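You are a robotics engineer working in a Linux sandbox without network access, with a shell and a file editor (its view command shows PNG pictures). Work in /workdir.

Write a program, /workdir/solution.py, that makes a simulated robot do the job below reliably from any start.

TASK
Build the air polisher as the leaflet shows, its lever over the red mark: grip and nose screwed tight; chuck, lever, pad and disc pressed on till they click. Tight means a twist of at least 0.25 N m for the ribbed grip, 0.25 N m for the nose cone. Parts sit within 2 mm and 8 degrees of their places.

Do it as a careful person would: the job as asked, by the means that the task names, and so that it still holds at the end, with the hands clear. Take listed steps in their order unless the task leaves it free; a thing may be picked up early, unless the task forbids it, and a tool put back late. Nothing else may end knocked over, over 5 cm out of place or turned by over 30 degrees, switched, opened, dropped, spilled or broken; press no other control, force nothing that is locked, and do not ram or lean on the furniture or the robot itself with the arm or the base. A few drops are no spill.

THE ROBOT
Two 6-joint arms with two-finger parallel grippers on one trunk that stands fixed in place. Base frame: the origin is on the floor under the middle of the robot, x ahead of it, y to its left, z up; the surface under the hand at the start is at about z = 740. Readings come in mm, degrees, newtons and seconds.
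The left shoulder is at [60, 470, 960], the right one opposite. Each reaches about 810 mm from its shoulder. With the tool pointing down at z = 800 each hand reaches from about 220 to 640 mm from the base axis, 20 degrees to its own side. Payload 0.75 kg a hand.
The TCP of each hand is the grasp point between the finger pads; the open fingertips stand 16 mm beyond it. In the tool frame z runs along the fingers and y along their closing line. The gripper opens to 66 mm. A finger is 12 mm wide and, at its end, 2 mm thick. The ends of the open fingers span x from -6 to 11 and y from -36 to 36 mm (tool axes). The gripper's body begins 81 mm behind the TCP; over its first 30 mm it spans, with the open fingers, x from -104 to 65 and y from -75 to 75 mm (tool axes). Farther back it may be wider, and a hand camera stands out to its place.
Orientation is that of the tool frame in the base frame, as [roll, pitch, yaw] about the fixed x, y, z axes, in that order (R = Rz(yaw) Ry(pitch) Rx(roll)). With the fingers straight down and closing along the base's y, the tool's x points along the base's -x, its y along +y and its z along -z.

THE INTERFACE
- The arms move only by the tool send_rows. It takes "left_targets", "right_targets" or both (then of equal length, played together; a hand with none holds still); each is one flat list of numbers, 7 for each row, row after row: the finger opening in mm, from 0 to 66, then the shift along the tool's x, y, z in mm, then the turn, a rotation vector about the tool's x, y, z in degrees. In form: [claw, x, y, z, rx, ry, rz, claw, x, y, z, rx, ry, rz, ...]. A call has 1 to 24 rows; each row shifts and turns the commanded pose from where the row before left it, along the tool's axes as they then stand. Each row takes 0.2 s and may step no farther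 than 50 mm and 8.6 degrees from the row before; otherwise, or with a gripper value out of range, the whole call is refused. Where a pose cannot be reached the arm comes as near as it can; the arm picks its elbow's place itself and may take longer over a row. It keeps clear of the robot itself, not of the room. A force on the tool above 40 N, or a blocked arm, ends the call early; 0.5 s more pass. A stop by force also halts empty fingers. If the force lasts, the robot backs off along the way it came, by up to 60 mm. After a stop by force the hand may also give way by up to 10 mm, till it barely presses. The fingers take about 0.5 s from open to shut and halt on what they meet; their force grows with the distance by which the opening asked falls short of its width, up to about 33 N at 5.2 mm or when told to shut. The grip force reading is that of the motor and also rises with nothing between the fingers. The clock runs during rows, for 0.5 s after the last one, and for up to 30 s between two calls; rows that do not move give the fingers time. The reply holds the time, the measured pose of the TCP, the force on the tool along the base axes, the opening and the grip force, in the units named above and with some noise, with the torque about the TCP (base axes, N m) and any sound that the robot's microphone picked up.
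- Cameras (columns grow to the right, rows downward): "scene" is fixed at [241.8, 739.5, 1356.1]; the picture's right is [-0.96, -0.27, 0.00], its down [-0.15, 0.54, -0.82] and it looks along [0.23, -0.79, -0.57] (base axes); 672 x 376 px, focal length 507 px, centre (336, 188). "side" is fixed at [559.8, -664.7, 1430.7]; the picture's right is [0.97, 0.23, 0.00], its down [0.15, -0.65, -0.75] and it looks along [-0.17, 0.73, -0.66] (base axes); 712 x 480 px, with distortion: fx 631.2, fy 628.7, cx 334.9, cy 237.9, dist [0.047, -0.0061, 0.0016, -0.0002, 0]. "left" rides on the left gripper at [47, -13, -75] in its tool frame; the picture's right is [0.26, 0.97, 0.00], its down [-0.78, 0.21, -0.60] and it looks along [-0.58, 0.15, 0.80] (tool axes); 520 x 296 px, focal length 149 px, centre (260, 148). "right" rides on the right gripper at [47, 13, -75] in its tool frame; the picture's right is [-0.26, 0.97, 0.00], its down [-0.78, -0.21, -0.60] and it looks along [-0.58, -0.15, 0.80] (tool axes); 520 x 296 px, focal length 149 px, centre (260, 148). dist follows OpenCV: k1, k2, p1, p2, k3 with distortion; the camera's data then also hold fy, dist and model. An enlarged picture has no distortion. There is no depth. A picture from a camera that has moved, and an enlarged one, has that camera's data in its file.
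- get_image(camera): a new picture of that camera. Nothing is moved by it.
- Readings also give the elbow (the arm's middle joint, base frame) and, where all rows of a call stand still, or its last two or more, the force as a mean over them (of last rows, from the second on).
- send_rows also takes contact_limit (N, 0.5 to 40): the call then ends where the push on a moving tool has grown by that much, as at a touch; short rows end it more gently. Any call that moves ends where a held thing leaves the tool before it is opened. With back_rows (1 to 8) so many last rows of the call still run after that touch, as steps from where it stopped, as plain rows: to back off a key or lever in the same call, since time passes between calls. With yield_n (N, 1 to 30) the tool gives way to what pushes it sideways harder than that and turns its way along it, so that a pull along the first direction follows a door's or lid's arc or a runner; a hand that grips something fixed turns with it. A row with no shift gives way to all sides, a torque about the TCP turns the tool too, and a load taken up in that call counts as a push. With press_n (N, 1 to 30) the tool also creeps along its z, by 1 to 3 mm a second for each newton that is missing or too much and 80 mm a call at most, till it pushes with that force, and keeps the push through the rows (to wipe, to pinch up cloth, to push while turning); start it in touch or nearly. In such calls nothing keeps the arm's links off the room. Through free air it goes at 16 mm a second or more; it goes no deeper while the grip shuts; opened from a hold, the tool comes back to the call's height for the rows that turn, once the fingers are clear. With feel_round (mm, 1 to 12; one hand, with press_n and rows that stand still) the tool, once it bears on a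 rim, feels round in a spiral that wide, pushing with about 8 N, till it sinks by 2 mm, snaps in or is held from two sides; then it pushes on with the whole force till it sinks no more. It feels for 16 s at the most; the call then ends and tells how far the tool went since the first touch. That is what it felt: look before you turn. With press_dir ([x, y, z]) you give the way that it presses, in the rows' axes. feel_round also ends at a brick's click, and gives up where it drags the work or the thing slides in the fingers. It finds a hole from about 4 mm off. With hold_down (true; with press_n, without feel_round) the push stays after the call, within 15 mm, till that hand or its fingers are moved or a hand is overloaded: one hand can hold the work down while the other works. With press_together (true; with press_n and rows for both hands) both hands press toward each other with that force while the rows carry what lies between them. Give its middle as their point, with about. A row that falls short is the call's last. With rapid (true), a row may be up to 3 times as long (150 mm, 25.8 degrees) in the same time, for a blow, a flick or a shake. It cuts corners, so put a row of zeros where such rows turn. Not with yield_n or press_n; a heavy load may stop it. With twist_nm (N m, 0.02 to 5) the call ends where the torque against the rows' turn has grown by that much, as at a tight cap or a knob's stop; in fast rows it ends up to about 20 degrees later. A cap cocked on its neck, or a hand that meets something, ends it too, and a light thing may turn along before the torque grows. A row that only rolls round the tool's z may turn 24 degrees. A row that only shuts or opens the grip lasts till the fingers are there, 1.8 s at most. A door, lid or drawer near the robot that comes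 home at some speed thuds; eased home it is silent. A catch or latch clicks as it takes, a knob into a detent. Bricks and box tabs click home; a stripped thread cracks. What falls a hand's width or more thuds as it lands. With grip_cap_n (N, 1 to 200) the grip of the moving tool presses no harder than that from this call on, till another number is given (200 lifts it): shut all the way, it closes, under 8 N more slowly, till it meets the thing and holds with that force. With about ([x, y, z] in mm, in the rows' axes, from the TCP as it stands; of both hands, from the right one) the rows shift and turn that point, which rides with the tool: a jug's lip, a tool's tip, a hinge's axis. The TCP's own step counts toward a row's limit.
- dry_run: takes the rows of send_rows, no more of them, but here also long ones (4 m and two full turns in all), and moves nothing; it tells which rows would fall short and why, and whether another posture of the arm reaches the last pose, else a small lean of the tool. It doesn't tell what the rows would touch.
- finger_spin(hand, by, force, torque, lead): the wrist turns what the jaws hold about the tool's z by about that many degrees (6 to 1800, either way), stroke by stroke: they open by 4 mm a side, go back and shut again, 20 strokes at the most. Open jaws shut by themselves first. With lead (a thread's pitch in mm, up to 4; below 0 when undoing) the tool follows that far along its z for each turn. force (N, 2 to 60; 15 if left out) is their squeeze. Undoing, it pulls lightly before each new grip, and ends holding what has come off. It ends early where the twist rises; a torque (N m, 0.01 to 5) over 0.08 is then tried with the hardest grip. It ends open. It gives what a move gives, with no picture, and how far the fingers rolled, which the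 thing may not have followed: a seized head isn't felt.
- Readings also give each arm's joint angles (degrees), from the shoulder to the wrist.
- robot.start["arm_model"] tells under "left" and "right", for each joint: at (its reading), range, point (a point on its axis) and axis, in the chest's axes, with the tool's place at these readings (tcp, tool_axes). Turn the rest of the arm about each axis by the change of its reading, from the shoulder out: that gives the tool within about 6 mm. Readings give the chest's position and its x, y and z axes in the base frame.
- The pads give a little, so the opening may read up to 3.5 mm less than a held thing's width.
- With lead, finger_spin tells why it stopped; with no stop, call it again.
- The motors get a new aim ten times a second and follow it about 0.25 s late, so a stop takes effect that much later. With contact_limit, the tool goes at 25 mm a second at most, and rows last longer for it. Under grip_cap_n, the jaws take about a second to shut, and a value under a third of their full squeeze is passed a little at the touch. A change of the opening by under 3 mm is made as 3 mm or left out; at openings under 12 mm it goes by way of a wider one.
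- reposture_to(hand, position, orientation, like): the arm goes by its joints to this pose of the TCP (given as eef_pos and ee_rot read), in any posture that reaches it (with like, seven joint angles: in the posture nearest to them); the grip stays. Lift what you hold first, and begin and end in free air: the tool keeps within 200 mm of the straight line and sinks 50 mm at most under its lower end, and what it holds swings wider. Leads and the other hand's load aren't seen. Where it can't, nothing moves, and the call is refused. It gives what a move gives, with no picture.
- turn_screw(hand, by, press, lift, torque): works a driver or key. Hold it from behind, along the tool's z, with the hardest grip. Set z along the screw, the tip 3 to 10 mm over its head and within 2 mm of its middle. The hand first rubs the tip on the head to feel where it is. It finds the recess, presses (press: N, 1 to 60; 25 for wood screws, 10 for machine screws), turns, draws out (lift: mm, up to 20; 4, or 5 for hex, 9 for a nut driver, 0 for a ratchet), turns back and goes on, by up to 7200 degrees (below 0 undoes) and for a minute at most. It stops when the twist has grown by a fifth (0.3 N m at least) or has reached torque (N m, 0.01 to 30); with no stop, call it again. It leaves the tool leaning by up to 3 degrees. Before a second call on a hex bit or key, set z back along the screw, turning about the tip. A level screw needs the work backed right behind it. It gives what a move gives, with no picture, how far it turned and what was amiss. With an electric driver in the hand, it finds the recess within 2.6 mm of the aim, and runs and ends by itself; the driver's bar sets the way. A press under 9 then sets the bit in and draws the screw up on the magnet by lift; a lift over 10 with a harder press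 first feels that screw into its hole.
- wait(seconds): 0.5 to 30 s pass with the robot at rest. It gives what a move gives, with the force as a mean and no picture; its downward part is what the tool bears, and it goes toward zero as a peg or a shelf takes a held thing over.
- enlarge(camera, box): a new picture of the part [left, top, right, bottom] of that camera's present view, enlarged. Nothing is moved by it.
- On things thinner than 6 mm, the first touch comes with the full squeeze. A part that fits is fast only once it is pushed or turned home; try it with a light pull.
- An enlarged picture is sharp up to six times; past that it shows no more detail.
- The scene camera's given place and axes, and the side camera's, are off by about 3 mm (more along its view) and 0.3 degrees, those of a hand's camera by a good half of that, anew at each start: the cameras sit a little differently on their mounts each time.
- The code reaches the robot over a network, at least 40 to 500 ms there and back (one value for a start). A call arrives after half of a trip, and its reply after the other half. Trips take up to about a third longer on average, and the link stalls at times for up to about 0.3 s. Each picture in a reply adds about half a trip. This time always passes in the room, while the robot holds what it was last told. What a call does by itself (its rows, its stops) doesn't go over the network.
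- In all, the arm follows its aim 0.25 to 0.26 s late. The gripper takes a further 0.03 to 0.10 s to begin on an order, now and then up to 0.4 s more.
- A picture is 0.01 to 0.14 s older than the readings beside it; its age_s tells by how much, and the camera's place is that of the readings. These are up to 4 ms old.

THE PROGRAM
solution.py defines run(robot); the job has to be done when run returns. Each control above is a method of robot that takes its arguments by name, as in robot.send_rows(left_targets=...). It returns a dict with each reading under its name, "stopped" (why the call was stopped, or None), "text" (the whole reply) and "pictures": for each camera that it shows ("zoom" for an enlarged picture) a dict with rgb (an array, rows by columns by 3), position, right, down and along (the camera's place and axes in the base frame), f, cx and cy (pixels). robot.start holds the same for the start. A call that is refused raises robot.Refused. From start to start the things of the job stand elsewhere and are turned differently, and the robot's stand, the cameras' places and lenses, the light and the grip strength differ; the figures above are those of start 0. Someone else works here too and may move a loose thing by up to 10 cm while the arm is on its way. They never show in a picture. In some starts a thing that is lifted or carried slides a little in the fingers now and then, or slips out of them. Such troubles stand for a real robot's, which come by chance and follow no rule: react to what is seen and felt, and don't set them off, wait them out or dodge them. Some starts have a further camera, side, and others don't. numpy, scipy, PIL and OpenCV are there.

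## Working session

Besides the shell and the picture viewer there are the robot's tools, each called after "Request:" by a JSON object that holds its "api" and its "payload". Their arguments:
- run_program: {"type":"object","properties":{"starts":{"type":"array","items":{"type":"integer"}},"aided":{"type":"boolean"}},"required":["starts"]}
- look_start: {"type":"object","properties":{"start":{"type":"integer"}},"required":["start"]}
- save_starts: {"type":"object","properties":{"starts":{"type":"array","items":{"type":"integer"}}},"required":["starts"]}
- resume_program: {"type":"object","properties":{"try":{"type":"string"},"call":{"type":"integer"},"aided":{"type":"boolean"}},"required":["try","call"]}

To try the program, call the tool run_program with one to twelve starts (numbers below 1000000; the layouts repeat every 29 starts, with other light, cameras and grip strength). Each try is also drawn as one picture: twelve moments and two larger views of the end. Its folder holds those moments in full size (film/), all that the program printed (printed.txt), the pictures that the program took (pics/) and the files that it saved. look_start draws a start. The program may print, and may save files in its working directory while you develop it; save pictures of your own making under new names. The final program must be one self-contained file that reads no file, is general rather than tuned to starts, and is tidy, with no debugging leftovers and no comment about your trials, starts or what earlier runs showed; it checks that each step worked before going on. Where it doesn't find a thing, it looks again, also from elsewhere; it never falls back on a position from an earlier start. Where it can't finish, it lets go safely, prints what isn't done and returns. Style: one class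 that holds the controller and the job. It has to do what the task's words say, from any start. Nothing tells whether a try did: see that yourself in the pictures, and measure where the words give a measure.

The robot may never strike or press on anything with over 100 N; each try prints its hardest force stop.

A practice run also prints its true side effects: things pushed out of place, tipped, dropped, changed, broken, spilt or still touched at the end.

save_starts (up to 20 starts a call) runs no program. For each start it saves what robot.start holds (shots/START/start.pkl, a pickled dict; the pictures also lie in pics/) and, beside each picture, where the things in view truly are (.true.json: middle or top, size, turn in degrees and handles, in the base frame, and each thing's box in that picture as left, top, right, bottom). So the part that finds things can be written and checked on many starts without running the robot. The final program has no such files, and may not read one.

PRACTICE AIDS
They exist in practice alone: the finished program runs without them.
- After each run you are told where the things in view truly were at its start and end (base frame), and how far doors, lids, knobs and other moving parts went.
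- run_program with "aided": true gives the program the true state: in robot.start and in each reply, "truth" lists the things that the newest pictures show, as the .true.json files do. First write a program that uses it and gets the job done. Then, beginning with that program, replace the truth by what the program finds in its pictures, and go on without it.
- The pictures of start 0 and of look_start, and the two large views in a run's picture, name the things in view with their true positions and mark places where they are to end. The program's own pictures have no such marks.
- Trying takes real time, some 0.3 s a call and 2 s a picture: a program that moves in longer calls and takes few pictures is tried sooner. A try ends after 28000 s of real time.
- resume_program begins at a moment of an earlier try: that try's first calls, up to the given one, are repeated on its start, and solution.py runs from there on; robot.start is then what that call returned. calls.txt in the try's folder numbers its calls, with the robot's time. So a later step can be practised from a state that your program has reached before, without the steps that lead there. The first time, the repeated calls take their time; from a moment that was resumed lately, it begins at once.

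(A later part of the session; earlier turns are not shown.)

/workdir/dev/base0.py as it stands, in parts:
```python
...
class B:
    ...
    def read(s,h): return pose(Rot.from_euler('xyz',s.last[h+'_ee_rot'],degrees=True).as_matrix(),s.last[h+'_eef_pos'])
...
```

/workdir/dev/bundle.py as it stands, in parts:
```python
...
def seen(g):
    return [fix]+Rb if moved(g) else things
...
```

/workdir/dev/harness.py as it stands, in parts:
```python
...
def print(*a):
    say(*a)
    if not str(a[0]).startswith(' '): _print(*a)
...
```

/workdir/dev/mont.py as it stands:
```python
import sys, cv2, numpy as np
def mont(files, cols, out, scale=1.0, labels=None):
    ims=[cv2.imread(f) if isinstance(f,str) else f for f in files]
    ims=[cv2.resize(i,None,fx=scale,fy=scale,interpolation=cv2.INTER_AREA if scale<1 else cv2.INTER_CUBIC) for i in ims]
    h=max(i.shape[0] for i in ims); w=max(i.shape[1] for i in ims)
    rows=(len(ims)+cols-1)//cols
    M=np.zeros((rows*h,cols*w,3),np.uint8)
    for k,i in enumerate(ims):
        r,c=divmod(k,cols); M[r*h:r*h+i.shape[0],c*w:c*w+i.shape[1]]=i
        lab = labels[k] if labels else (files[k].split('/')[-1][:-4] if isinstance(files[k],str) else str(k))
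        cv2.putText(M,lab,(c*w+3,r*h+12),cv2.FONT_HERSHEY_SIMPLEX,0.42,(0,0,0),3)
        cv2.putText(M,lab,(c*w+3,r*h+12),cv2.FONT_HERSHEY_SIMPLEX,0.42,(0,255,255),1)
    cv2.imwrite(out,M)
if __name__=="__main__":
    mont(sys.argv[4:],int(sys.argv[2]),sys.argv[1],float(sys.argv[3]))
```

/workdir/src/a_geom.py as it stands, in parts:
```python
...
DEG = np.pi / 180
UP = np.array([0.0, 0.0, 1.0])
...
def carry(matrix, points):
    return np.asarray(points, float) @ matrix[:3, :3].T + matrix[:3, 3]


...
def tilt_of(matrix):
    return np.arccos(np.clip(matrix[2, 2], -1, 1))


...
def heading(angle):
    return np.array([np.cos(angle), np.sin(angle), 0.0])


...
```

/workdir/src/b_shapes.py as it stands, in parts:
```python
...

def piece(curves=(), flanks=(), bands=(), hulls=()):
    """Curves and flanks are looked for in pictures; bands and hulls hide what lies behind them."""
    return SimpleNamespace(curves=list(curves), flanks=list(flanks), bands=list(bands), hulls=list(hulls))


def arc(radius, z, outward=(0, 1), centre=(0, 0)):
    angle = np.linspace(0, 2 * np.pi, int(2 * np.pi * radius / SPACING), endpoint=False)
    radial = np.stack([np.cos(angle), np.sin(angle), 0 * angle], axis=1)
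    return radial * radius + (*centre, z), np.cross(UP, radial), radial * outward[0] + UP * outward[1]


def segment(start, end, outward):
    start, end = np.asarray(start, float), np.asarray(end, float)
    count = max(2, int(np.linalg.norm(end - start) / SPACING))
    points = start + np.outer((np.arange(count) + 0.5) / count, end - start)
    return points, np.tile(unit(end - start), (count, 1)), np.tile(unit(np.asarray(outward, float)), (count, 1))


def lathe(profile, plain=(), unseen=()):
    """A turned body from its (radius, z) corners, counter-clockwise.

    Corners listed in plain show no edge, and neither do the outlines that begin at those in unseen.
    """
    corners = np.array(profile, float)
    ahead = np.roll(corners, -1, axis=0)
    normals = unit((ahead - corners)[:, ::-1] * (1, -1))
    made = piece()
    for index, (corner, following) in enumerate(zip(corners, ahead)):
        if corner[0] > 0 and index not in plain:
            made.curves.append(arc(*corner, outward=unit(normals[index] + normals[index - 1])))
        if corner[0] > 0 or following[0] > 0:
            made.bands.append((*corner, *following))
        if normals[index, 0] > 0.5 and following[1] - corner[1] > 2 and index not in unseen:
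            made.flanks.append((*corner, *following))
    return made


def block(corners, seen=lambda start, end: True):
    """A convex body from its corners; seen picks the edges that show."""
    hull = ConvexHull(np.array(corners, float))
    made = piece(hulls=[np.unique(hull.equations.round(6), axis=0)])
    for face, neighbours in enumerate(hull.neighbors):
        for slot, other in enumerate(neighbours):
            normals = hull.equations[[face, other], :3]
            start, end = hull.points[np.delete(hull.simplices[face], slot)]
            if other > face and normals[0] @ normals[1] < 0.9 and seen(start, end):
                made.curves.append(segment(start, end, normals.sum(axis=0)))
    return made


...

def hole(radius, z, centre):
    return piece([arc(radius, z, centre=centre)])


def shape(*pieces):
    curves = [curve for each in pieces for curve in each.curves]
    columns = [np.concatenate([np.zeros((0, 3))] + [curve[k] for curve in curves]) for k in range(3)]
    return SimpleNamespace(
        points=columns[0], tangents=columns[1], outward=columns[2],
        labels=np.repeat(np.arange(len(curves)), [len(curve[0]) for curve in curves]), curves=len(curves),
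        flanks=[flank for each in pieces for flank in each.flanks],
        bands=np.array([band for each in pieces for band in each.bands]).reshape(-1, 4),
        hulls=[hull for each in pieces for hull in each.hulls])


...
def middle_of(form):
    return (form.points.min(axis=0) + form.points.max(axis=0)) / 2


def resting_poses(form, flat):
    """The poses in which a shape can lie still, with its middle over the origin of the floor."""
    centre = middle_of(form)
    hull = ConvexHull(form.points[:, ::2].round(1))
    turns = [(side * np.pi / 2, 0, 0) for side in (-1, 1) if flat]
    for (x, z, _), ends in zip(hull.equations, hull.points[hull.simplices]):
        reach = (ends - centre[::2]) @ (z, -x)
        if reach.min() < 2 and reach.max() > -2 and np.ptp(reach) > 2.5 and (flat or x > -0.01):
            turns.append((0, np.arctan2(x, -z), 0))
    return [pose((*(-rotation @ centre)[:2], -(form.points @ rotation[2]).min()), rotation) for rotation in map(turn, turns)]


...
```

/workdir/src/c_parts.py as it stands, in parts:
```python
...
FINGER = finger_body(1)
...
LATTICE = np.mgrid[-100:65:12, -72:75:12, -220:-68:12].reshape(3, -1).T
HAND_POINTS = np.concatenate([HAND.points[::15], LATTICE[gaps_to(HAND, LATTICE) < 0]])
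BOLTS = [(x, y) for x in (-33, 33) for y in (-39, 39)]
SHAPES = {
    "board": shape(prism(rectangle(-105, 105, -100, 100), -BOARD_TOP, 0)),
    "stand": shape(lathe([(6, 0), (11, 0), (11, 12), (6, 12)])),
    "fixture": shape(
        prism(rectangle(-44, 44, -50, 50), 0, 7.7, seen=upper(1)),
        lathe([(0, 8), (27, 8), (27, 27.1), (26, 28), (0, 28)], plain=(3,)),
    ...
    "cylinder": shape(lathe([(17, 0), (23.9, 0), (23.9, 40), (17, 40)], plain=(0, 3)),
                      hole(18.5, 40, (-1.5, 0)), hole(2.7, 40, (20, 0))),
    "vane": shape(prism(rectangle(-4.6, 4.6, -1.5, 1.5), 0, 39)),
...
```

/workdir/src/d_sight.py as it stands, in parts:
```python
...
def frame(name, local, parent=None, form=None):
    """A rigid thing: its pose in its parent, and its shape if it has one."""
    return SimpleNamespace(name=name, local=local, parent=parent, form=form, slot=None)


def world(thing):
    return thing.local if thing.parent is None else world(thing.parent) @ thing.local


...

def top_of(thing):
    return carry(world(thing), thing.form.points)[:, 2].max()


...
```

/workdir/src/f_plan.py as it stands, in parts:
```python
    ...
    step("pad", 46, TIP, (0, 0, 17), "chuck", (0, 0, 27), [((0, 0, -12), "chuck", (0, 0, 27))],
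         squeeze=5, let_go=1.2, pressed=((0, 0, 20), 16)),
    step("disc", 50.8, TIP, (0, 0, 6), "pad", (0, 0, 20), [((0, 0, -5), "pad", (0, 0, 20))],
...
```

```bash
cd /workdir && sed -n 400,900p src/g_robot.py
```

```text
        for thing in self.things.values():
            place = world(thing)
            if thing is not arm.held and distance_to(place[:2, 3], start[:2, 3], target[:2, 3]) < 130:
                height = max(height, carry(place, thing.form.points)[:, 2].max())
        height += below + 12
        if start[2, 3] < height - 3:
            self.glide(arm, shifted(start, UP * (height - start[2, 3])))
        self.glide(arm, shifted(target, UP * max(0, height - target[2, 3])), pace=30)
        if target[2, 3] < height:
            self.glide(arm, target)

    # ------------------------------------------------------------ taking a part

    def other(self, arm):
        return self.arms["left" if arm.hand == "right" else "right"]

    def bearing(self, arm, point):
        return np.arctan2(*(point - arm.shoulder)[1::-1])

    def strain(self, arm, place):
        """How awkward a pose is for an arm; infinite where it is out of reach."""
        wrist = carry(place, (0, 0, -200)) - arm.shoulder
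        if np.linalg.norm(wrist) > 598:
            return np.inf
        guess = np.array([-np.arctan2(wrist[1], wrist[0]), 25 * DEG, 95 * DEG, 0, 40 * DEG, 0])
        angles, miss = self.angles_for(arm, place, guess)
        if miss > 0.5 or (np.abs(angles - arm.chain.limits.T) < 4 * DEG).any() or angles[4] < 8 * DEG:
            return np.inf
        return (np.exp((np.linalg.norm(wrist) - 585) / 10) + (0.25 / np.sin(angles[4])) ** 2
                + (angles[3] / (60 * DEG)) ** 2 + (angles[5] / (90 * DEG)) ** 2)

    def seat_of(self, plan):
        return world(self.things[plan.base]) @ plan.seat

    def clearance(self, place, opening, points):
        """How far the open hand keeps from points while it comes down to a pose."""
        local = carry(inverse(place), (points - UP * np.arange(0, 100, 8)[:, None, None]).reshape(-1, 3))
        local[:, 1] = abs(local[:, 1])
        bodies = [(local - (0, opening / 2, 0), planes) for planes in FINGER.hulls] + [(local, planes) for planes in HAND.hulls]
        return min((spots @ planes[:, :3].T + planes[:, 3]).max(axis=1).min() for spots, planes in bodies)

    def choose_grasp(self, plan):
        """The arm, and the tool's pose in the part's frame, that suit both ends of the part's way best."""
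        part = self.things[plan.name]
        place, seat, choices = world(part), self.seat_of(plan), []
        apart = [thing for thing in self.things.values() if thing is not part and thing.kind != "board"
                 and 20 < np.linalg.norm(world(thing)[:2, 3] - place[:2, 3]) < 220]
        points = np.concatenate([[place[:3, 3] - 100 * UP]] + [carry(world(thing), thing.form.points[::8]) for thing in apart])
        for arm in self.arms.values():
            around = [yaw_of(place)] if plan.flat else self.bearing(arm, place[:3, 3]) + np.arange(-60, 61, 10) * DEG
            for lean, azimuth in product(np.array([20, 25, 30, 35, 40, 45]) * DEG, around):
                axes = place[:3, :3].T @ leaning(azimuth, lean)
                grasp = pose(plan.held_at - axes @ plan.spot, axes)
                yaw = yaw_of(seat) if plan.keyed else self.bearing(arm, seat[:3, 3]) - azimuth + yaw_of(place)
                cost = self.strain(arm, place @ grasp) + 2 * self.strain(arm, pose(seat[:3, 3], yaw=yaw) @ grasp)
                if cost < np.inf:
                    cost += ((lean - 30 * DEG) / (15 * DEG)) ** 2 + 3 * (plan.name not in BOARDS[arm.hand])
                    cost += np.exp(min(20, 2 - self.clearance(place @ grasp, min(OPEN, plan.width + 20), points) / 2))
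                    choices.append((cost, len(choices), arm, grasp))
        if not choices:
            raise Trouble(f"the {plan.name} is out of reach")
        return min(choices)[2:]

    def see_part(self, arm, part, span):
        """Looks at a part that stands by itself, with what is around it."""
        view = self.look(arm, carry(world(part), part.form.points.mean(axis=0)), span)
        if part.parent is not None:
            self.fit(view, [thing for thing in self.standing_on(lineage(part)[-1]) if thing is not part])
        return self.fit(view, [part]) >= 0.25

    def find_again(self, arm, part):
        """Looks for a part that is not where it was: first for its board, then for the part alone."""
        level, centre = spread((4, 4, 0.5), (0.3, 0.3, 6)), world(part)[:3, 3]
        board = self.things[next(hand for hand in BOARDS if part.name in BOARDS[hand]) + " board"]
        around, foot = np.arange(0, 360, 10) * DEG, -part.form.points[:, 2].min()
        kept, others = world(part), [thing for thing in self.things.values() if thing is not part]
        arm.claw = OPEN
        for back, swerve in ((40, 0), (60, 40 * DEG), (60, -40 * DEG)):
            azimuth = self.bearing(arm, centre) + swerve
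            self.travel(arm, pose((*(centre - back * heading(azimuth))[:2], TABLE + 150), leaning(azimuth, 20 * DEG)))
            view = self.look(arm, centre, 300)
            self.loosen(board, spread((3, 3, 0), (0, 0, 2)))
            if self.fit(view, [thing for thing in self.standing_on(board) if thing is not part]) < 0.25:
                self.locate(view, board, board.local[:3, 3], 120, around, spread((15, 15, 0.3), (0.03, 0.03, 10)))
                if part.parent is board and self.see_part(arm, part, 150):
                    return
            self.hand_over(part, None, level)
            guesses = [guess for height in (TABLE + BOARD_TOP + foot, TABLE + foot)
                       for guess in scan(view, part, [part], np.array([*centre[:2], height]), 120, around, keep=3)
                       if all(thing.kind == "board" or np.linalg.norm(world(thing)[:2, 3] - guess[:2, 3]) > 12 for thing in others)]
            scores = []
            for guess in guesses:
                self.hand_over(part, None, level, guess)
                close = self.look(arm, carry(guess, part.form.points.mean(axis=0)), 40 + np.ptp(part.form.points, axis=0).max())
                scores.append((self.fit(close, [part], need=2) * (count_of(visible_edges(close, [part], self.covers(close))) > 40), close))
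            if scores and max(score for score, _ in scores) > 0.28:
                best = np.argmax([score for score, _ in scores])
                self.hand_over(part, None, level, guesses[best])
                self.fit(scores[best][1], [part])
                return
            self.hand_over(part, None, level, kept)
        raise Trouble(f"the {part.name} is not to be seen")

    def reach_for(self, plan):
        """Brings an open hand over a part, and follows the part if it has been moved."""
        part = self.things[plan.name]
        for _ in range(4):
            arm, grasp = self.choose_grasp(plan)
            known, arm.claw = world(part), OPEN
            self.make_room(self.other(arm), known[:3, 3])
            self.travel(arm, shifted(known @ grasp, UP * (part.form.points[:, 2].max() - plan.held_at[2] + 40)))
            self.loosen(lineage(part)[-1], spread((1, 1, 0), (0, 0, 0.5)) * (not among(self.things["fixture"], lineage(part))))
            self.loosen(part, spread((1.5, 1.5, 0), (0.3, 0.3, 2)))
            if not self.see_part(arm, part, 150):
                self.find_again(arm, part)
            elif np.linalg.norm(twist_between(known, world(part))[:3]) < 15:
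                return arm, grasp
        raise Trouble(f"the {plan.name} is not where it was seen")

    def grips(self, arm, plan):
        return max(0.7, plan.width - (10 if plan.squeeze and plan.width > 20 else 5)) < arm.width < plan.width + 2

    def close_on(self, arm, plan, grasp):
        """Takes a part in the jaws."""
        part = self.things[plan.name]
        arm.claw = min(OPEN, plan.width + 20)
        self.glide(arm, shifted(world(part) @ grasp, UP * 9))
        if not self.see_part(arm, part, 40 + np.ptp(part.form.points, axis=0).max() * 0.8):
            raise Trouble(f"the {plan.name} is not where it was seen")
        self.settle(arm, plan.spot, carry(world(part), plan.held_at) + UP * 3, 1.0, 2.0)
        self.settle(arm, plan.spot, carry(world(part), plan.held_at), 0.5, 0.9)
        self.grip(arm, 0.0, plan.squeeze)
        if not self.grips(arm, plan):
            raise Trouble(f"the {plan.name} is not in the jaws")
        if plan.squeeze and part.kind == "pad":
            part.local = part.local @ pose(yaw=azimuth_of(world(arm.tool)) - yaw_of(world(part)))
            part.form = squashed(part.form, (arm.width + 0.5) / plan.width)
        local = inverse(world(arm.tool)) @ world(part)
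        local[1, 3] -= carry(local, plan.held_at)[1]
        if plan.flat:
            local[:3, :3] = turn(np.cross(local[:3, 1], (0, 1, 0))) @ local[:3, :3]
        part.parent, part.local, arm.held = arm.tool, local, part
        self.doubt(part, spread((1, 0.3, 1), (1, 2.5, 1), inverse(local) @ pose(plan.spot)))

    def fetch(self, plan):
        arm, grasp = self.reach_for(plan)
        mounted = among(self.things["fixture"], lineage(self.things[plan.name]))
        self.close_on(arm, plan, grasp)
        if not mounted:
            self.steer(arm, plan.spot, carry(world(arm.tool), plan.spot) + UP * 18, free=False)
        return arm

    # ------------------------------------------------------------ putting a part in

    def watch(self, arm, point, back=135, beside=None):
        """Sets a free hand where its camera sees a point of the assembly, off the azimuth of the other hand."""
        azimuth = self.bearing(arm, point)
        if beside is not None:
            azimuth -= arm.side * np.clip(85 * DEG - arm.side * (beside - azimuth), 0, 35 * DEG)
        arm.claw = OPEN
        target = pose(point - back * heading(azimuth) + UP * 75, leaning(azimuth, 28 * DEG))
        target[2, 3] = max(target[2, 3], TABLE + 135)
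        if np.linalg.norm(twist_between(world(arm.tool), target)[:3]) > 12:
            self.travel(arm, target)

    def make_room(self, arm, point):
        """Takes a free hand away from a place where the other is to work."""
        away = world(arm.tool)[:2, 3] - point[:2]
        if np.linalg.norm(away) < 120:
            self.watch(arm, point, 150)

    def observe(self, arm, point, span=60):
        """Looks with both hands at the assembly and at the part that one of them holds."""
        stack, views = self.standing_on(self.things["fixture"]), [self.look(eye, point, span) for eye in (arm, self.other(arm))]
        for view in views:
            self.fit(view, stack)
        if arm.held is not None:
            slide = spread((0.2, 0.05, 0.2), (0.15, 0.5, 0.15), inverse(arm.held.local) @ pose(PAD))
            for factor in (1, 200):
                self.loosen(arm.held, slide * factor)
                if max([self.fit(view, [arm.held]) for view in views]) >= 0.25:
                    break
            else:
                raise Trouble(f"the {arm.held.name} is not to be seen in the jaws")
        return views

    def unsettle(self):
        """Allows for the play of the parts after they have been touched."""
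        for thing in self.standing_on(self.things["fixture"]):
            if thing.parent is not None:
                play = {"pin": (0.8, 0.8, 0), "tail": (0.15, 0.15, 0.8)}.get(thing.kind, (0.15, 0.15, 0.4))
                self.loosen(thing, spread((0.1, 0.1, 0.05), play))

    def point_of(self, mate):
        return carry(world(self.things[mate[1]]), mate[2])

    def height_over(self, arm, mate):
        return carry(world(arm.held), mate[0]) - self.point_of(mate)

    def is_in(self, arm, mate):
        gap = self.height_over(arm, mate)
        return gap[2] < -1.6 and np.hypot(*gap[:2]) < 2.5 - 0.05 * gap[2]

    def approach(self, arm, plan):
        """Brings the held part upright over its first mate, from over the assembly or from beside it."""
        mate, part = plan.mates[0], arm.held
        top = max(carry(world(thing), thing.form.points)[:, 2].max() for thing in self.standing_on(self.things["fixture"]))
        clear = top - self.point_of(mate)[2] if plan.aside is None else 0.0
        aside = self.seat_of(plan)[:3, :3] @ (plan.aside or AXIS)

        def over(shift):
            free = self.bearing(arm, self.point_of(mate)) - azimuth_of(inverse(part.local))
            upright = pose(yaw=yaw_of(self.seat_of(plan)) if plan.keyed else free)
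            return shifted(upright, self.point_of(mate) + shift - carry(upright, mate[0])) @ inverse(part.local)

        self.watch(self.other(arm), self.point_of(mate) + UP * clear / 3, beside=azimuth_of(over(0)))
        self.travel(arm, over(UP * (clear + 22) + aside))
        self.unsettle()
        self.loosen(part, spread((1.5, 0.2, 1.5), (0.5, 3, 0.5), inverse(part.local) @ pose(PAD)))
        self.observe(arm, self.point_of(mate) + UP * (clear / 2 + 15), 125 + clear / 2)
        for _ in range(3):
            self.glide(arm, over(UP * (clear + 7)), pace=6)
            self.observe(arm, self.point_of(mate) + UP * (clear + 6), 70)
            if np.linalg.norm(twist_between(world(arm.tool), over(0))[3:]) < 1.3 * DEG:
                break

    def enter(self, arm, mate):
        """Aligns the held part over a mate and dips it in; where it lands on the rim, lifts it and tries again."""
        own = lambda: carry(arm.held.local, mate[0])
        if self.height_over(arm, mate)[2] > 12:
            self.lower(arm, own(), self.point_of(mate) + UP * 5, near=2.5)
            self.observe(arm, self.point_of(mate) + UP * 4, 60)
        for attempt in range(12):
            slant = self.slant(arm, own())
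            hole = self.point_of(mate) + heading(2.4 * attempt) * 0.25 * np.sqrt(attempt)
            self.settle(arm, own(), hole + 2.6 * slant, 0.35, 1.2)
            owed = 0.0
            while owed < 4 and not self.is_in(arm, mate):
                self.steer(arm, own(), hole - 3.2 * slant, pace=1.3, free=False)
                owed += 1 if self.height_over(arm, mate)[2] > 0.9 else 2
                print("   dip", self.height_over(arm, mate), self.reply[arm.hand + "_wrist_force"])
            if self.is_in(arm, mate):
                self.unsettle()
                self.observe(arm, self.point_of(mate), 60)
                print("   seen", self.height_over(arm, mate))
                if self.is_in(arm, mate):
                    return
            print("   missed")
            self.settle(arm, own(), hole + 5 * slant, 3, 2.0, free=False)
            self.unsettle()
            self.observe(arm, self.point_of(mate) + UP * 3, 55)
        raise Trouble(f"the {arm.held.name} does not go onto the {mate[1]}")

    def draw_back(self, arm):
        self.glide(arm, shifted(world(arm.tool), UP * 28 - 22 * heading(azimuth_of(world(arm.tool)))), pace=8)
        self.grip(arm, OPEN)

    def release(self, arm, plan):
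        """Opens the jaws, draws back, and tells whether the part has come to rest in its place."""
        part, seat = arm.held, self.seat_of(plan)
        self.rest(arm)
        left = world(part)
        self.grip(arm, min(OPEN, plan.width + 14))
        arm.held, part.form = None, SHAPES[part.kind]
        fallen, cov = pose((*left[:2, 3], seat[2, 3]), yaw=yaw_of(left)), spread((0.6, 0.6, 1.0), (0.8, 0.8, 1.5))
        self.hand_over(part, self.things[plan.base], cov, fallen)
        self.draw_back(arm)
        self.unsettle()
        views = [self.look(eye, carry(fallen, (0, 0, part.form.points[:, 2].max() - 10)), 80) for eye in (arm, self.other(arm))]
        for view in views:
            self.fit(view, [thing for thing in self.standing_on(self.things["fixture"]) if thing is not part])
        if part.kind == "vane" and self.is_sunk(plan, *views):
            self.hand_over(part, part.parent, spread(0.1, 0.1), self.seat_of(plan))
            return True
        shares = np.linspace(0, 1, int(max(0, left[2, 3] - seat[2, 3]) / 3) + 1)
        self.pick_guess(views, part, [between(fallen, left, share) for share in shares], cov)
        return max([self.fit(view, [part]) for view in views]) >= 0.25 and self.is_seated(plan)

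    def is_sunk(self, plan, front, side):
        """Whether a vane's red shows in its slot, and not over it."""
        def red(view, x, y, z):
            return colour_at(view, carry(self.seat_of(plan), (x, y, z))) @ (1, -1, 0)

        inside = max(red(front, x, y, 39) for x in (-2, 0, 2) for y in (-0.7, 0.7)) - red(front, 2, 6, 40)
        over = max(red(side, x, 0, 44.5) for x in (-2, 0, 2)) - red(side, 2, 6, 40)
        print("  red", inside, over)
        return inside > 0.07 and over < inside / 2

    def is_seated(self, plan):
        off = inverse(self.seat_of(plan)) @ world(self.things[plan.name])
        print("  placed", plan.name, off[:3, 3], turn_of(off) / DEG)
        proud = 2.0 if plan.pressed and not self.clicked else 0.0
        return (np.hypot(*off[:2, 3]) < plan.within and -1.9 < off[2, 3] < 1.9 + proud and tilt_of(off) < 6 * DEG
                and (not plan.keyed or abs(yaw_of(off)) < 6 * DEG))

    def insert(self, arm, plan):
        if not self.is_in(arm, plan.mates[0]):
            self.approach(arm, plan)
        for mate in plan.mates:
            if not self.is_in(arm, mate):
                self.enter(arm, mate)
        origin = arm.held.local[:3, 3]
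        self.lower(arm, origin, self.seat_of(plan)[:3, 3] + UP * plan.let_go)
        print("   down", (inverse(self.seat_of(plan)) @ world(arm.held))[:3, 3], self.reply[arm.hand + "_wrist_force"])

    def recover(self, plan):
        """Frees the hands after a trouble; a part that has left the jaws is taken to stand under them."""
        for arm in self.arms.values():
            self.rest(arm)
            part = arm.held
            if part is not None and self.grips(arm, plan):
                continue
            if part is not None:
                place = world(part)
                place = pose((*place[:2, 3], TABLE + BOARD_TOP - part.form.points[:, 2].min()), yaw=yaw_of(place))
                arm.held, part.form = None, SHAPES[part.kind]
                self.hand_over(part, None, spread((4, 4, 0.5), (0.3, 0.3, 6)), place)
            if arm.claw < OPEN:
                self.grip(arm, min(OPEN, plan.width + 14))
                self.draw_back(arm)

    def mount(self, name):
        plan, self.clicked = STEPS[name], False
        finish = self.screw if plan.screwed else self.snap if plan.pressed else self.release
        for _ in range(6):
            try:
                arm = next((arm for arm in self.arms.values() if arm.held is not None), None) or self.fetch(plan)
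                self.insert(arm, plan)
                if finish(arm, plan):
                    return
            except Trouble as trouble:
                print(f"{name}: {trouble}")
                self.recover(plan)
        raise Trouble(f"the {name} does not sit in its place")

    # ------------------------------------------------------------ pressing

    def press(self, arm, point, limit):
        """Pushes straight down with a point of the tool, harder and harder, till something clicks."""
        start, pull = world(arm.tool), np.zeros(3)
        for force in [*range(6, 25, 6), 28, 31, 34]:
            gap = carry(start, point) - carry(world(arm.tool), point)
            if self.clicked or force > limit or gap[2] > 7 or np.linalg.norm(self.reply[arm.hand + "_wrist_force"]) > 36:
                break
            pull = pull + gap * (0.7, 0.7, 0)
            bend = self.slope(arm, point).T @ UP * -force / STIFFNESS
            angles = self.angles_for(arm, shifted(start, pull - UP * gap[2]))[0]
            self.send(arm, ramp(arm.aim, self.aim_at(arm, angles + bend, np.clip(bend / (0.1 * DEG), -1, 1)), 4.0))
            print("   press", force, carry(world(arm.tool), point) - carry(start, point), self.reply[arm.hand + "_wrist_force"])
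        self.rest(arm)

    def press_on_top(self, arm, plan):
        """Sets the fingertips on a part that stands in its place, and pushes it home."""
        part, (point, claw) = self.things[plan.name], plan.pressed
        axes = leaning(azimuth_of(world(arm.tool)), np.pi - tilt_of(world(arm.tool)))
        self.travel(arm, pose(carry(world(part), point) + UP * 14 - axes @ HEEL, axes))
        self.grip(arm, claw)
        self.observe(arm, carry(world(part), point), 80)
        top = carry(world(part), point)
        self.settle(arm, HEEL, top + 4 * self.slant(arm, HEEL), 0.6, 2.0)
        self.lower(arm, HEEL, top)
        self.press(arm, HEEL, 40)
        self.draw_back(arm)

    def snap(self, arm, plan):
        """Presses the held part home: in the jaws as far as their friction allows, then from above."""
        part, origin = arm.held, arm.held.local[:3, 3]
        self.press(arm, origin, 0 if plan.squeeze else 18)
        if plan.keyed and self.clicked:
            self.unsettle()
            self.observe(arm, self.seat_of(plan)[:3, 3], 70)
            mark = carry(world(self.things["fixture"]) @ STEPS["tail"].seat, plan.seat[:3, 3])
            self.settle(arm, origin, np.array([*mark[:2], world(part)[2, 3]]), 0.5, 3.0, tries=2, free=False)
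        seated = self.release(arm, plan)
        for _ in range(3):
            if seated and not self.clicked:
                self.press_on_top(arm, plan)
                self.loosen(part, spread((0.5, 0.5, 1.0), 1.0))
                self.unsettle()
                self.observe(arm, carry(world(part), plan.pressed[0]), 80)
                seated = self.is_seated(plan)
        return self.clicked

    # ------------------------------------------------------------ turning

    def swing(self, arm, centre, angle, sink=0.0, pace=4 * DEG, **options):
        """Turns the tool about an upright axis."""
        start, count = shifted(world(arm.tool), -centre), int(abs(angle) / pace) + 1
        shares = np.arange(1, count + 1) / count
        self.trace(arm, [pose(centre - UP * sink * share, yaw=angle * share) @ start for share in shares], **options)

    def stroke_of(self, arm, plan, lean):
        """The azimuths between which the jaws can well be swung round a part in its seat."""
        centre = carry(self.seat_of(plan), plan.held_at)
        ends = []
        for way in (1, -1):
            azimuth = self.bearing(arm, centre)
            for _ in range(10):
                axes = leaning(azimuth + way * 5 * DEG, lean)
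                if self.strain(arm, pose(centre - axes @ plan.spot, axes)) > 3:
                    break
                azimuth += way * 5 * DEG
            ends.append(azimuth)
        return ends

    def wind(self, arm, plan, azimuth, lean, lift, pace, **options):
        """Swings the jaws round a part to an azimuth, lift mm higher than they would hold it in its seat."""
        start, centre = azimuth_of(world(arm.tool)), carry(self.seat_of(plan), plan.held_at + UP * lift)
        turns = [leaning(each, lean) for each in np.linspace(start, azimuth, int(abs(azimuth - start) / pace) + 2)[1:]]
        self.trace(arm, [pose(centre - axes @ plan.spot, axes) for axes in turns], **options)
        return start - azimuth_of(world(arm.tool))

    def twist_on(self, arm, plan):
        """The torque in N m that the hand reads about the axis of the assembly."""
        lever = (world(arm.tool)[:3, 3] - self.seat_of(plan)[:3, 3]) / 1000
        return self.reply[arm.hand + "_moment"][2] + np.cross(lever, self.reply[arm.hand + "_wrist_force"])[2]

    def screw(self, arm, plan):
        """Screws the held part down, stroke by stroke, till the twist has twice grown well past what is asked."""
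        part, lean = arm.held, np.pi - tilt_of(world(arm.tool))
        first, last = self.stroke_of(arm, plan, lean)
        self.watch(self.other(arm), carry(self.seat_of(plan), plan.held_at), 175, beside=last)
        lift, twists, stalls = (inverse(self.seat_of(plan)) @ world(part))[2, 3], [], 0
        for stroke in range(int(2400 * DEG / (first - last))):
            azimuth, tight = azimuth_of(world(arm.tool)), False
            while azimuth > last and not tight:
                azimuth = max(last, azimuth - max(8 * DEG, (lift - 0.6) * np.pi / PITCH))
                turned = self.wind(arm, plan, azimuth, lean, lift - 1, 5 * DEG, free=False)
                twists.append(self.twist_on(arm, plan))
                tight = twists[-1] > np.median(twists[:6]) + TWIST
                lift = max(0.0, lift - PITCH * turned / (2 * np.pi))
                print("   stroke", stroke, round(turned / DEG), round(lift, 1), round(twists[-1], 2), self.reply[arm.hand + "_moment"], self.reply[arm.hand + "_wrist_force"], carry(world(arm.tool), plan.spot) - carry(self.seat_of(plan), plan.held_at))
            stalls = stalls + 1 if tight else 0
            self.rest(arm)
            self.grip(arm, OPEN)
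            arm.held = None
            self.hand_over(part, self.things[plan.base], spread((0.3, 0.3, 0.6), 0.4), shifted(self.seat_of(plan), UP * lift))
            if stalls < 2:
                self.wind(arm, plan, (first + last) / 2 + 20 * DEG if stalls else first, lean, lift, 7 * DEG)
            if stalls or stroke % 3 == 0:
                self.unsettle()
                self.observe(arm, carry(world(part), plan.held_at - UP * 10), 110)
                lift = (inverse(self.seat_of(plan)) @ world(part))[2, 3]
            if stalls == 2:
                self.draw_back(arm)
                return self.is_seated(plan)
            self.settle(arm, plan.spot, carry(self.seat_of(plan), plan.held_at + UP * lift), 1.5, 1.5, tries=4)
            self.grip(arm, 0.0)
        raise Trouble(f"the {plan.name} does not get tight")

    def turn_rotor(self, yaw, period, within):
        """Turns the rotor by its shaft, with a light grip, to a yaw or one that is a period off."""
        rotor, tail, arm = self.things["rotor"], self.things["tail"], self.arms["right"]
        plan = step("rotor", 8, PAD, (0, 0, 76), "tail", (0, 0, 39), [], squeeze=10)
        for _ in range(6):
            angle, top = wrap(yaw - yaw_of(world(rotor)), period), carry(world(rotor), plan.held_at)
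            print("   rotor off by", angle / DEG)
            if abs(angle) < within:
                return self.watch(arm, carry(world(rotor), (0, 0, 40)))
            angle /= np.ceil(abs(angle) / (50 * DEG))
            axes = leaning(self.bearing(arm, top) - angle / 2, 32 * DEG)
            grasp = pose(top - axes @ plan.spot, axes)
            self.watch(self.other(arm), carry(world(rotor), (0, 0, 50)), 150)
            arm.claw = 28
            if np.linalg.norm(carry(world(arm.tool), plan.spot) - top) > 10:
                self.travel(arm, shifted(grasp, UP * 30))
            self.close_on(arm, plan, inverse(world(rotor)) @ grasp)
            self.swing(arm, top, angle, free=False)
            self.rest(arm)
            self.grip(arm, 28)
            arm.held = None
            self.hand_over(rotor, tail, spread(0.3, (0.5, 0.5, 4)), pose(self.seat_of(plan)[:3, 3], yaw=yaw_of(world(rotor))))
            self.unsettle()
            self.observe(arm, carry(world(rotor), (0, 0, 42)), 60)
        raise Trouble("the rotor does not turn")

    def mount_vane(self, name):
        plan, arm = STEPS[name], self.arms["left"]
        rotor = self.things["rotor"]
        yaw = self.bearing(arm, world(rotor)[:3, 3]) - yaw_of(plan.seat)
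        if len(self.standing_on(rotor)) == 1:
            off = yaw - yaw_of(world(rotor))
            self.hand_over(rotor, rotor.parent, spread(0.2, (0.4, 0.4, 1)), world(rotor) @ pose(yaw=off - wrap(off, np.pi / 2)))
        self.turn_rotor(yaw, 2 * np.pi, 12 * DEG)
        self.mount(name)

    def stages(self):
        stages = [("survey", self.survey)]
        for name in STEPS:
            if name == "upper plate":
                stages.append(("rotor turn", lambda: self.turn_rotor(yaw_of(world(self.things["tail"])), np.pi / 2, 4 * DEG)))
            stages.append((name, lambda name=name: (self.mount_vane if "vane" in name else self.mount)(name)))
        return stages + [("withdraw", self.withdraw)]



    def withdraw(self):
        for arm in self.arms.values():
            self.travel(arm, pose((300, arm.side * 210, 980), leaning(-arm.side * 10 * DEG, 25 * DEG)))
```

```bash
cd /workdir && cat dev/harness.py dev/x1.py dev/reach.py dev/lg.sh ov.sh dev/lib.py
```

```text
# ---- development harness
import pickle, os, time, traceback, sys
np.set_printoptions(precision=2, suppress=True, linewidth=400)
class Counted:
    def __init__(s, robot, n): s.r, s.n, s.start, s.Refused = robot, n, robot.start, robot.Refused
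    def __getattr__(s, k):
        f = getattr(s.r, k)
        def call(**a):
            r = f(**a); s.n += 1
            if 'pictures' in r and 'zoom' in r['pictures']: s.pic = r['pictures']['zoom']
            extra = [l for l in r['text'].split('\n') if not l.startswith(('time', 'left_', 'right_', 'chest', 'truth', 'stops so far', 'left joints', 'right joints'))]
            if k not in ('enlarge', 'get_image') and extra: say('   #%d' % s.n, ' | '.join(extra)[:300])
            return r
        return call
LOG = open('log.txt', 'w')
_print = print
def say(*a):
    _print(*a, file=LOG, flush=True)
def print(*a):
    say(*a)
    if not str(a[0]).startswith(' '): _print(*a)
class Dev(Polisher):
    def fitted(self, view, samples, score, need):
        if need > 1: return
        n = view.n
        names = [s.thing.name for s in samples]
        say('      fit #%d %s %s n=%d %.2f%s' % (n, [a.hand for a in self.arms.values() if a.camera is view.camera], ','.join(names) if len(names) < 4 else names[0] + '+%d' % (len(names) - 1), count_of(samples), score, '' if score >= need else ' REJECTED'))
        if not hasattr(view, 'dev'):
            view.dev = cv2.resize(np.ascontiguousarray(view.rgb[..., ::-1]), None, fx=2, fy=2, interpolation=cv2.INTER_CUBIC)
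        for s in samples:
            for p, g in zip(linearise(s, [])[0], agreement([s])):
                cv2.circle(view.dev, tuple(int(x) for x in np.rint(p * 2 + .5)), 1, ((0, 255, 0) if g > .3 else (255, 0, 255)) if score >= need else (0, 0, 255), -1)
        os.makedirs('ov', exist_ok=True); cv2.imwrite('ov/%04d.jpg' % view.n, view.dev, [1, 88])
        pickle.dump(dict(rgb=view.rgb, f=view.f, centre=view.centre, camera=world(view.camera), things={k: (t.kind, world(t)) for k, t in self.things.items()},
                         fingers=[world(f) for a in self.arms.values() for f in a.fingers]), open('ov/%04d.pkl' % view.n, 'wb'))
    def look(self, *a):
        v = super().look(*a); v.n = self.robot.n; return v
    def settle(self, arm, point, goal, *a, **k):
        n = self.robot.n; r = super().settle(arm, point, goal, *a, **k)
        say('    settle', r, self.robot.n - n, 'calls', carry(world(arm.tool), point) - goal); return r
    def steer(self, arm, point, goal, *a, **k):
        g = carry(world(arm.tool), point) - goal; q = arm.angles; super().steer(arm, point, goal, *a, **k)
        say('        steer #%d' % self.robot.n, arm.hand[0], g, '->', carry(world(arm.tool), point) - goal, 'mv', ((arm.angles - q) / DEG)[[0, 1, 2, 4]], 'lag', ((backward(arm.chain, arm.aim, arm.angles)[0] - arm.angles) / DEG)[[0, 1, 2, 4]], 'band', (self.lags(arm, arm.angles, -1) / DEG)[[1, 2, 4]], (self.lags(arm, arm.angles, 1) / DEG)[[1, 2, 4]])
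    def learn_lags(self, arm, before, ways):
        super().learn_lags(arm, before, ways)
        if LAGS: say('        #%d' % self.robot.n, arm.hand[0], 'want q', arm.angles / DEG, 'moved', (arm.angles - before) / DEG, 'lag', (backward(arm.chain, arm.aim, arm.angles)[0] - arm.angles) / DEG, 'drag', arm.drag / DEG)
    def grip(self, arm, claw, *a, **k):
        r = super().grip(arm, claw, *a, **k); say('    grip #%d' % self.robot.n, claw, arm.width, self.reply[arm.hand + '_gripper_force']); return r
def run(robot):
    t0 = time.time()
    if RESUME:
        n, state = pickle.load(open(RESUME, 'rb')); job = Dev.__new__(Dev); job.__dict__.update(state); job.robot = Counted(robot, n)
        for t in job.things.values(): t.form = SHAPES[t.kind]
    else:
        job = Dev(Counted(robot, 0)); job.done = []
    try:
        for name, stage in job.stages():
            if UNTIL in job.done: break
            if name in job.done: continue
            say('== %s at call %d, time %.0f, real %.0f' % (name, job.robot.n, job.reply['time'], time.time() - t0))
            stage(); job.done.append(name)
            pickle.dump((job.robot.n, {k: v for k, v in job.__dict__.items() if k != 'robot'}), open('snap_%s.pkl' % name.replace(' ', '_'), 'wb'))
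            say('   offsets', *[a.offsets / DEG for a in job.arms.values()], 'base', *[twist_between(np.eye(4), a.base.local)[:3] for a in job.arms.values()])
            if name == 'survey':
                for k in ('left board', 'right board', 'fixture', 'tail', 'rotor'): say('  ', k, world(job.things[k])[:3, 3], round(yaw_of(world(job.things[k])) / DEG, 1))
        if AFTER: AFTER(job)
    except Exception:
        print('FAILED in', name, traceback.format_exc()[-600:])
    print('done', job.done[-1:], 'calls', job.robot.n, 'real', round(time.time() - t0))
AFTER = None; LAGS = False
def AFTER(job):
    L, R = job.arms['left'], job.arms['right']
    out = []
    job.glide(L, pose((330, 200, 1000), leaning(-80*DEG, 50*DEG)))
    for az, lean, roll in ((0, 5, 0), (45, 5, 0), (90, 5, 0), (135, 5, 0), (180, 5, 0), (90, 80, 0)):
        P = pose((340, -110, 880), leaning(90*DEG, lean*DEG)) @ pose(yaw=-(az-90)*DEG) if lean < 50 else pose((340, 0, 930), leaning(90*DEG, lean*DEG))
        job.glide(R, P)
        v = job.look(L, carry(world(R.tool), (0, 0, -90)), 330)
        rec = [dict(rgb=v.rgb, f=v.f, centre=v.centre, camera=world(v.camera), tool=world(R.tool))]
        for cam, size in (('scene', (672, 376)), ('side', (712, 480))):
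            p0 = job.robot.start['pictures'].get(cam) or job.start0.get(cam)
            if p0 is None: continue
            c = carry(inverse(picture_pose(p0)), carry(world(R.tool), (0, 0, -90))); u = c[:2] / c[2] * p0['f'] + (p0['cx'], p0['cy'])
            h = 150 * p0['f'] / c[2]; w = h * size[0] / size[1]
            u = np.clip(u, (w, h), np.array(size) - (w, h))
            p = job.call('enlarge', camera=cam, box=[float(x) for x in (u[0]-w, u[1]-h, u[0]+w, u[1]+h)])['pictures']['zoom']
            rec.append(dict(rgb=p['rgb'], f=p['f'], centre=np.array([p['cx'], p['cy']]) - .5, camera=picture_pose(p), tool=world(R.tool)))
        out.append(rec); pickle.dump(out, open('hand.pkl', 'wb'))
    job.glide(L, pose((340, 60, 930), leaning(-90*DEG, 60*DEG)))
    for gap in (60, 40, 25, 12):
        L.claw = R.claw = 10
        job.glide(R, pose(carry(world(L.tool), TIP) - (0, gap, 0), leaning(90*DEG, 60*DEG)) @ pose(-TIP))
        print('gap', gap, carry(world(L.tool), TIP) - carry(world(R.tool), TIP), job.reply['right_wrist_force'], job.reply['stopped'])
import glob,pickle,json,sys
exec(''.join(open(f).read() for f in sorted(glob.glob('/workdir/src/[a-g]_*.py'))))
np.set_printoptions(precision=0,suppress=True,linewidth=300)
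for s in range(20):
    st=pickle.load(open(f'/workdir/shots/{s}/start.pkl','rb'))
    T={}
    for f in glob.glob(f'/workdir/shots/{s}/pics/*.true.json'):
        for t in json.load(open(f))['things']: T[t['name']]=t
    job=Polisher(SimpleNamespace(start=st))
    lv=spread(1,1)
    for hand,(n,k) in dict(left=('rotor','rotor'),right=('nose cone','nose')).items():
        yaw=(T[n]['yaw']+90)*DEG; c=np.array([*T[n]['centre'][:2],756.])-pose(yaw=yaw)[:3,:3]@np.array([*BOARDS[hand][k][1:3],0])
        b=job.add(hand+' board','board',pose(c,yaw=yaw),None,lv)
        for name,(kind,x,y,z,yw) in BOARDS[hand].items(): job.add(name,kind,pose((x,y,z),yaw=yw*DEG),b,lv)
    L,R=(job.things[h+' board'].local for h in SIDES); yaw=(yaw_of(L)+yaw_of(R))/2
    c=(L[:3,3]+R[:3,3])/2+pose(yaw=yaw)[:3,:3]@np.array([63+float(sys.argv[1]),2,-16])
    c=np.array([495.,0,740]); yaw=0
    fx=job.add('fixture','fixture',pose(c,yaw=yaw),None,lv)
    out=[]
    for name,plan in STEPS.items():
        if 'vane' in name:
            r=job.things['rotor']; job.hand_over(r,r.parent,lv,pose(world(r)[:3,3],yaw=job.bearing(job.arms['left'],c)-yaw_of(plan.seat)))
        try:
            arm,g=job.choose_grasp(plan); P=world(job.things[name]); lean=180-tilt_of(g)/DEG
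            seat=job.seat_of(plan); y=yaw_of(seat) if plan.keyed else job.bearing(arm,c)-azimuth_of(g)
            s1,s2,s3=job.strain(arm,P@g),job.strain(arm,pose(seat[:3,3],yaw=y)@g),job.strain(arm,pose(seat[:3,3]+UP*45,yaw=y)@g)
            o='%s %s%d'%(name,arm.hand[0],round(lean))
            if plan.screwed: a,b=job.stroke_of(arm,plan,lean*DEG); o+=' stroke %d'%round((a-b)/DEG)
            if max(s1,s2,s3)>3 or plan.screwed or name not in BOARDS[arm.hand]: out.append(o+' (%.0f %.0f %.0f)'%(s1,s2,s3))
        except Trouble as e: out.append(str(e).upper())
        job.hand_over(job.things[name],job.things[plan.base],lv,job.seat_of(plan))
    print(s,L[:2,3],R[:2,3],round(yaw_of(L)/DEG),round(yaw_of(R)/DEG),'; '.join(out))
#!/bin/bash
# lg.sh RUN stage [pattern-to-drop]
awk -v s="== $2 at" 'index($0,s)==1{p=1;print;next} /^==/{p=0} p' /workdir/runs/$1/log.txt | grep -v offsets | sed "s/  */ /g; s/\[ /[/g; s/ \]/]/g; s/ mv .*//; s/\['left'\]/L/; s/\['right'\]/R/; s/REJECTED/X/; s/^ //; s/^fit //; s/^steer //" | grep -vE "${3:-zzzz}" | cut -c1-100
#!/bin/bash
# ov.sh RUN scale cols n1 n2 ...
d=$(ls -d /workdir/runs/$1*/ | head -1); s=$2; c=$3; shift 3
python /workdir/dev/mont.py /workdir/dev/m1.png $c $s $(for n in "$@"; do printf "$d/ov/%04d.jpg " $n; done)
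import sys,glob,pickle,time,os
sys.path.insert(0,'/workdir/dev')
exec(''.join(open(f).read() for f in sorted(glob.glob('/workdir/src/[a-e]_*.py'))))
from mont import mont
np.set_printoptions(precision=2,suppress=True,linewidth=200)
def campose(p):
    R=np.stack([p['right'],p['down'],p['along']],1); u,_,v=np.linalg.svd(R); return pose(p['position'],u@v)
def draw(view,things,covers,scale=2,pitch=4):
    im=cv2.resize(np.ascontiguousarray(view.rgb[...,::-1]),None,fx=scale,fy=scale,interpolation=cv2.INTER_CUBIC)
    for s in visible_edges(view,things,covers,pitch):
        px=linearise(s,[])[0]; a=agreement([s])
        for p,g in zip(px,a):
            cv2.circle(im,tuple(int(x) for x in np.rint((p+.5)*scale-.5)),1 if scale>1.5 else 0,(0,255,0) if g>0.3 else (255,0,255),-1)
    return im
```

```bash
cd /workdir && python - <<'E'
import re
p='src/b_shapes.py'; s=open(p).read()
s=s.replace('''def piece(curves=(), flanks=(), bands=(), hulls=()):
    """Curves and flanks are looked for in pictures; bands and hulls hide what lies behind them."""
    return SimpleNamespace(curves=list(curves), flanks=list(flanks), bands=list(bands), hulls=list(hulls))
''','''def piece(curves=(), hulls=()):
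    """Curves and flanks are looked for in pictures; bands and hulls hide what lies behind them; the skin is kept clear of."""
    return SimpleNamespace(curves=list(curves), hulls=list(hulls), flanks=[], bands=[], skin=[])
''')
s=s.replace('''        if corner[0] > 0 or following[0] > 0:
            made.bands.append((*corner, *following))
''','''        if corner[0] > 0 or following[0] > 0:
            made.bands.append((*corner, *following))
            for radius, z in np.linspace(corner, following, int(np.linalg.norm(following - corner) / 8) + 1, endpoint=False):
                made.skin += [heading(angle) * radius + UP * z for angle in np.arange(0, 360, 15 if radius > 10 else 45) * DEG]
''')
s=s.replace('''            if other > face and normals[0] @ normals[1] < 0.9 and seen(start, end):
                made.curves.append(segment(start, end, normals.sum(axis=0)))
''','''            if other > face and normals[0] @ normals[1] < 0.9:
                made.skin += list(np.linspace(start, end, int(np.linalg.norm(end - start) / 6) + 2))
                made.curves += [segment(start, end, normals.sum(axis=0))] * bool(seen(start, end))
''')
s=s.replace('''def hole(radius, z, centre):
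    return piece([arc(radius, z, centre=centre)])
''','''def hole(radius, z, centre, facing=1):
    return piece([arc(radius, z, (0, facing), centre)])
''')
s=s.replace('''        hulls=[hull for each in pieces for hull in each.hulls])
''','''        hulls=[hull for each in pieces for hull in each.hulls],
        skin=np.reshape([point for each in pieces for point in each.skin], (-1, 3)))
''')
s=s.replace('''    return (form.points.min(axis=0) + form.points.max(axis=0)) / 2
''','''    return (form.skin.min(axis=0) + form.skin.max(axis=0)) / 2


def size_of(form):
    return np.ptp(form.skin, axis=0).max()
''')
s=s.replace("ConvexHull(form.points[:, ::2].round(1))","ConvexHull(form.skin[:, ::2].round(1))").replace("-(form.points @ rotation[2]).min()","-(form.skin @ rotation[2]).min()")
open(p,'w').write(s)
p='src/c_parts.py'; s=open(p).read()
s=s.replace("HAND.points[::15]","HAND.skin[::2]")
s=s.replace('''                      hole(18.5, 40, (-1.5, 0)), hole(2.7, 40, (20, 0))),''','''                      hole(18.5, 40, (-1.5, 0)), hole(2.7, 40, (20, 0)), hole(18.5, 0, (-1.5, 0), -1), hole(2.7, 0, (20, 0), -1)),''')
open(p,'w').write(s)
p='src/d_sight.py'; s=open(p).read()
s=s.replace('''def top_of(thing):
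    return carry(world(thing), thing.form.points)[:, 2].max()
''','''def skin_of(thing):
    return carry(world(thing), thing.form.skin)


def top_of(thing):
    return skin_of(thing)[:, 2].max()
''')
s=s.replace("return SimpleNamespace(name=name, local=local, parent=parent, form=form, slot=None)","return SimpleNamespace(name=name, local=local, parent=parent, form=form, slot=None)")
open(p,'w').write(s)
p='src/f_plan.py'; s=open(p).read()
s=s.replace("squeeze=5, let_go=1.2, pressed=((0, 0, 20), 16))","spare=(4, 16), squeeze=5, let_go=1.2, pressed=((0, 0, 20), 16))")
open(p,'w').write(s)
E
cat > /tmp/t.py <<'E'
import glob
exec(''.join(open(f).read() for f in sorted(glob.glob('/workdir/src/[a-f]_*.py'))))
np.set_printoptions(precision=1,suppress=True,linewidth=200)
for k,f in SHAPES.items():
    if k in('board','fixture','stand'): continue
    print(k,len(f.skin),middle_of(f),[(round(tilt_of(r)/DEG),round(carry(r,middle_of(f))[2],1)) for r in resting_poses(f,k in('vane','lever'))])
print(len(HAND_POINTS),len(FINGER.skin))
E
python /tmp/t.py; python dev/mont.py dev/m1.png 2 0.75 runs/030_start4/ov/0035.jpg runs/030_start4/ov/0050.jpg runs/030_start11/ov/0295.jpg runs/030_start6/ov/1142.jpg; grep -h "placed lever\|placed tail" runs/030_start*/log.txt
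```

```text
tail 438 [-7.4  0.   4.6] [(54, np.float64(31.3)), (180, np.float64(26.6)), (90, np.float64(35.3)), (0, np.float64(26.6)), (105, np.float64(36.8))]
ring 120 [0. 0. 4.] [(0, np.float64(4.0)), (90, np.float64(28.2)), (180, np.float64(4.0))]
pin 104 [ 0.  0. 35.] [(90, np.float64(2.5)), (180, np.float64(35.0)), (0, np.float64(35.0))]
bearing 128 [0. 0. 6.] [(0, np.float64(6.0)), (180, np.float64(6.0)), (90, np.float64(11.0))]
plate 144 [0.  0.  3.9] [(0, np.float64(3.8)), (90, np.float64(23.9)), (180, np.float64(3.9))]
rotor 272 [ 0.  0. 40.] [(90, np.float64(14.9)), (0, np.float64(51.0)), (102, np.float64(14.5)), (180, np.float64(51.0))]
cylinder 336 [ 0.  0. 20.] [(0, np.float64(20.0)), (90, np.float64(23.9)), (180, np.float64(20.0))]
vane 52 [ 0.   0.  19.5] [(90, np.float64(1.5)), (90, np.float64(1.5)), (180, np.float64(19.5)), (90, np.float64(4.6)), (90, np.float64(4.6)), (0, np.float64(19.5))]
spacer 48 [0.  0.  7.8] [(0, np.float64(7.8)), (90, np.float64(8.0)), (180, np.float64(7.9))]
grip 528 [ 0.  0. 38.] [(0, np.float64(38.0)), (180, np.float64(38.0)), (90, np.float64(28.2)), (90, np.float64(28.2))]
nose 328 [ 0.   0.  15.1] [(180, np.float64(15.0)), (90, np.float64(28.3)), (70, np.float64(27.9)), (0, np.float64(15.0))]
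lever 144 [-4.4  0.  28.4] [(90, np.float64(6.0)), (90, np.float64(6.0)), (84, np.float64(2.0)), (100, np.float64(4.6))]
chuck 96 [ 0.   0.  13.5] [(87, np.float64(9.7)), (0, np.float64(13.5)), (180, np.float64(13.5))]
pad 200 [0. 0. 4.] [(53, np.float64(11.6)), (180, np.float64(16.0)), (0, np.float64(16.0))]
disc 208 [0.  0.  1.5] [(180, np.float64(6.5)), (90, np.float64(25.4)), (0, np.float64(6.5))]
852 198
  placed tail [-0.59 -0.1   0.29] [-0.34 -0.07 -0.38]
  placed tail [-0.27  0.4   0.3 ] [-0.45 -0.22 -0.18]
  placed tail [0.12 0.02 0.15] [-0.39 -0.19 -0.09]
  placed lever [-0.07 -1.3   1.73] [-0.75 -1.59 -1.45]
  placed tail [-0.04  0.34  0.43] [-0.27 -0.14 -0.  ]
  placed lever [ 1.23  2.35 11.34] [-5.05  2.66 -3.4 ]
  placed tail [-0.03  0.28  0.31] [-0.4  -0.19 -0.07]
  placed tail [ 0.18 -0.29  0.24] [-0.42 -0.1  -0.36]
  placed lever [-0.19 -0.9   0.82] [-1.39 -2.17 -1.51]
  placed tail [-0.06  0.06  0.31] [-0.34 -0.09 -0.77]
  placed tail [0.03 0.2  0.33] [-0.27 -0.12 -0.27]
  placed lever [ 1.42 -0.72  0.27] [-1.17  1.47  0.69]
  placed lever [ 1.71 -0.88 -0.92] [0.83 1.27 0.45]
  placed tail [-0.24  0.33  0.53] [-0.49 -0.01 -0.17]
```

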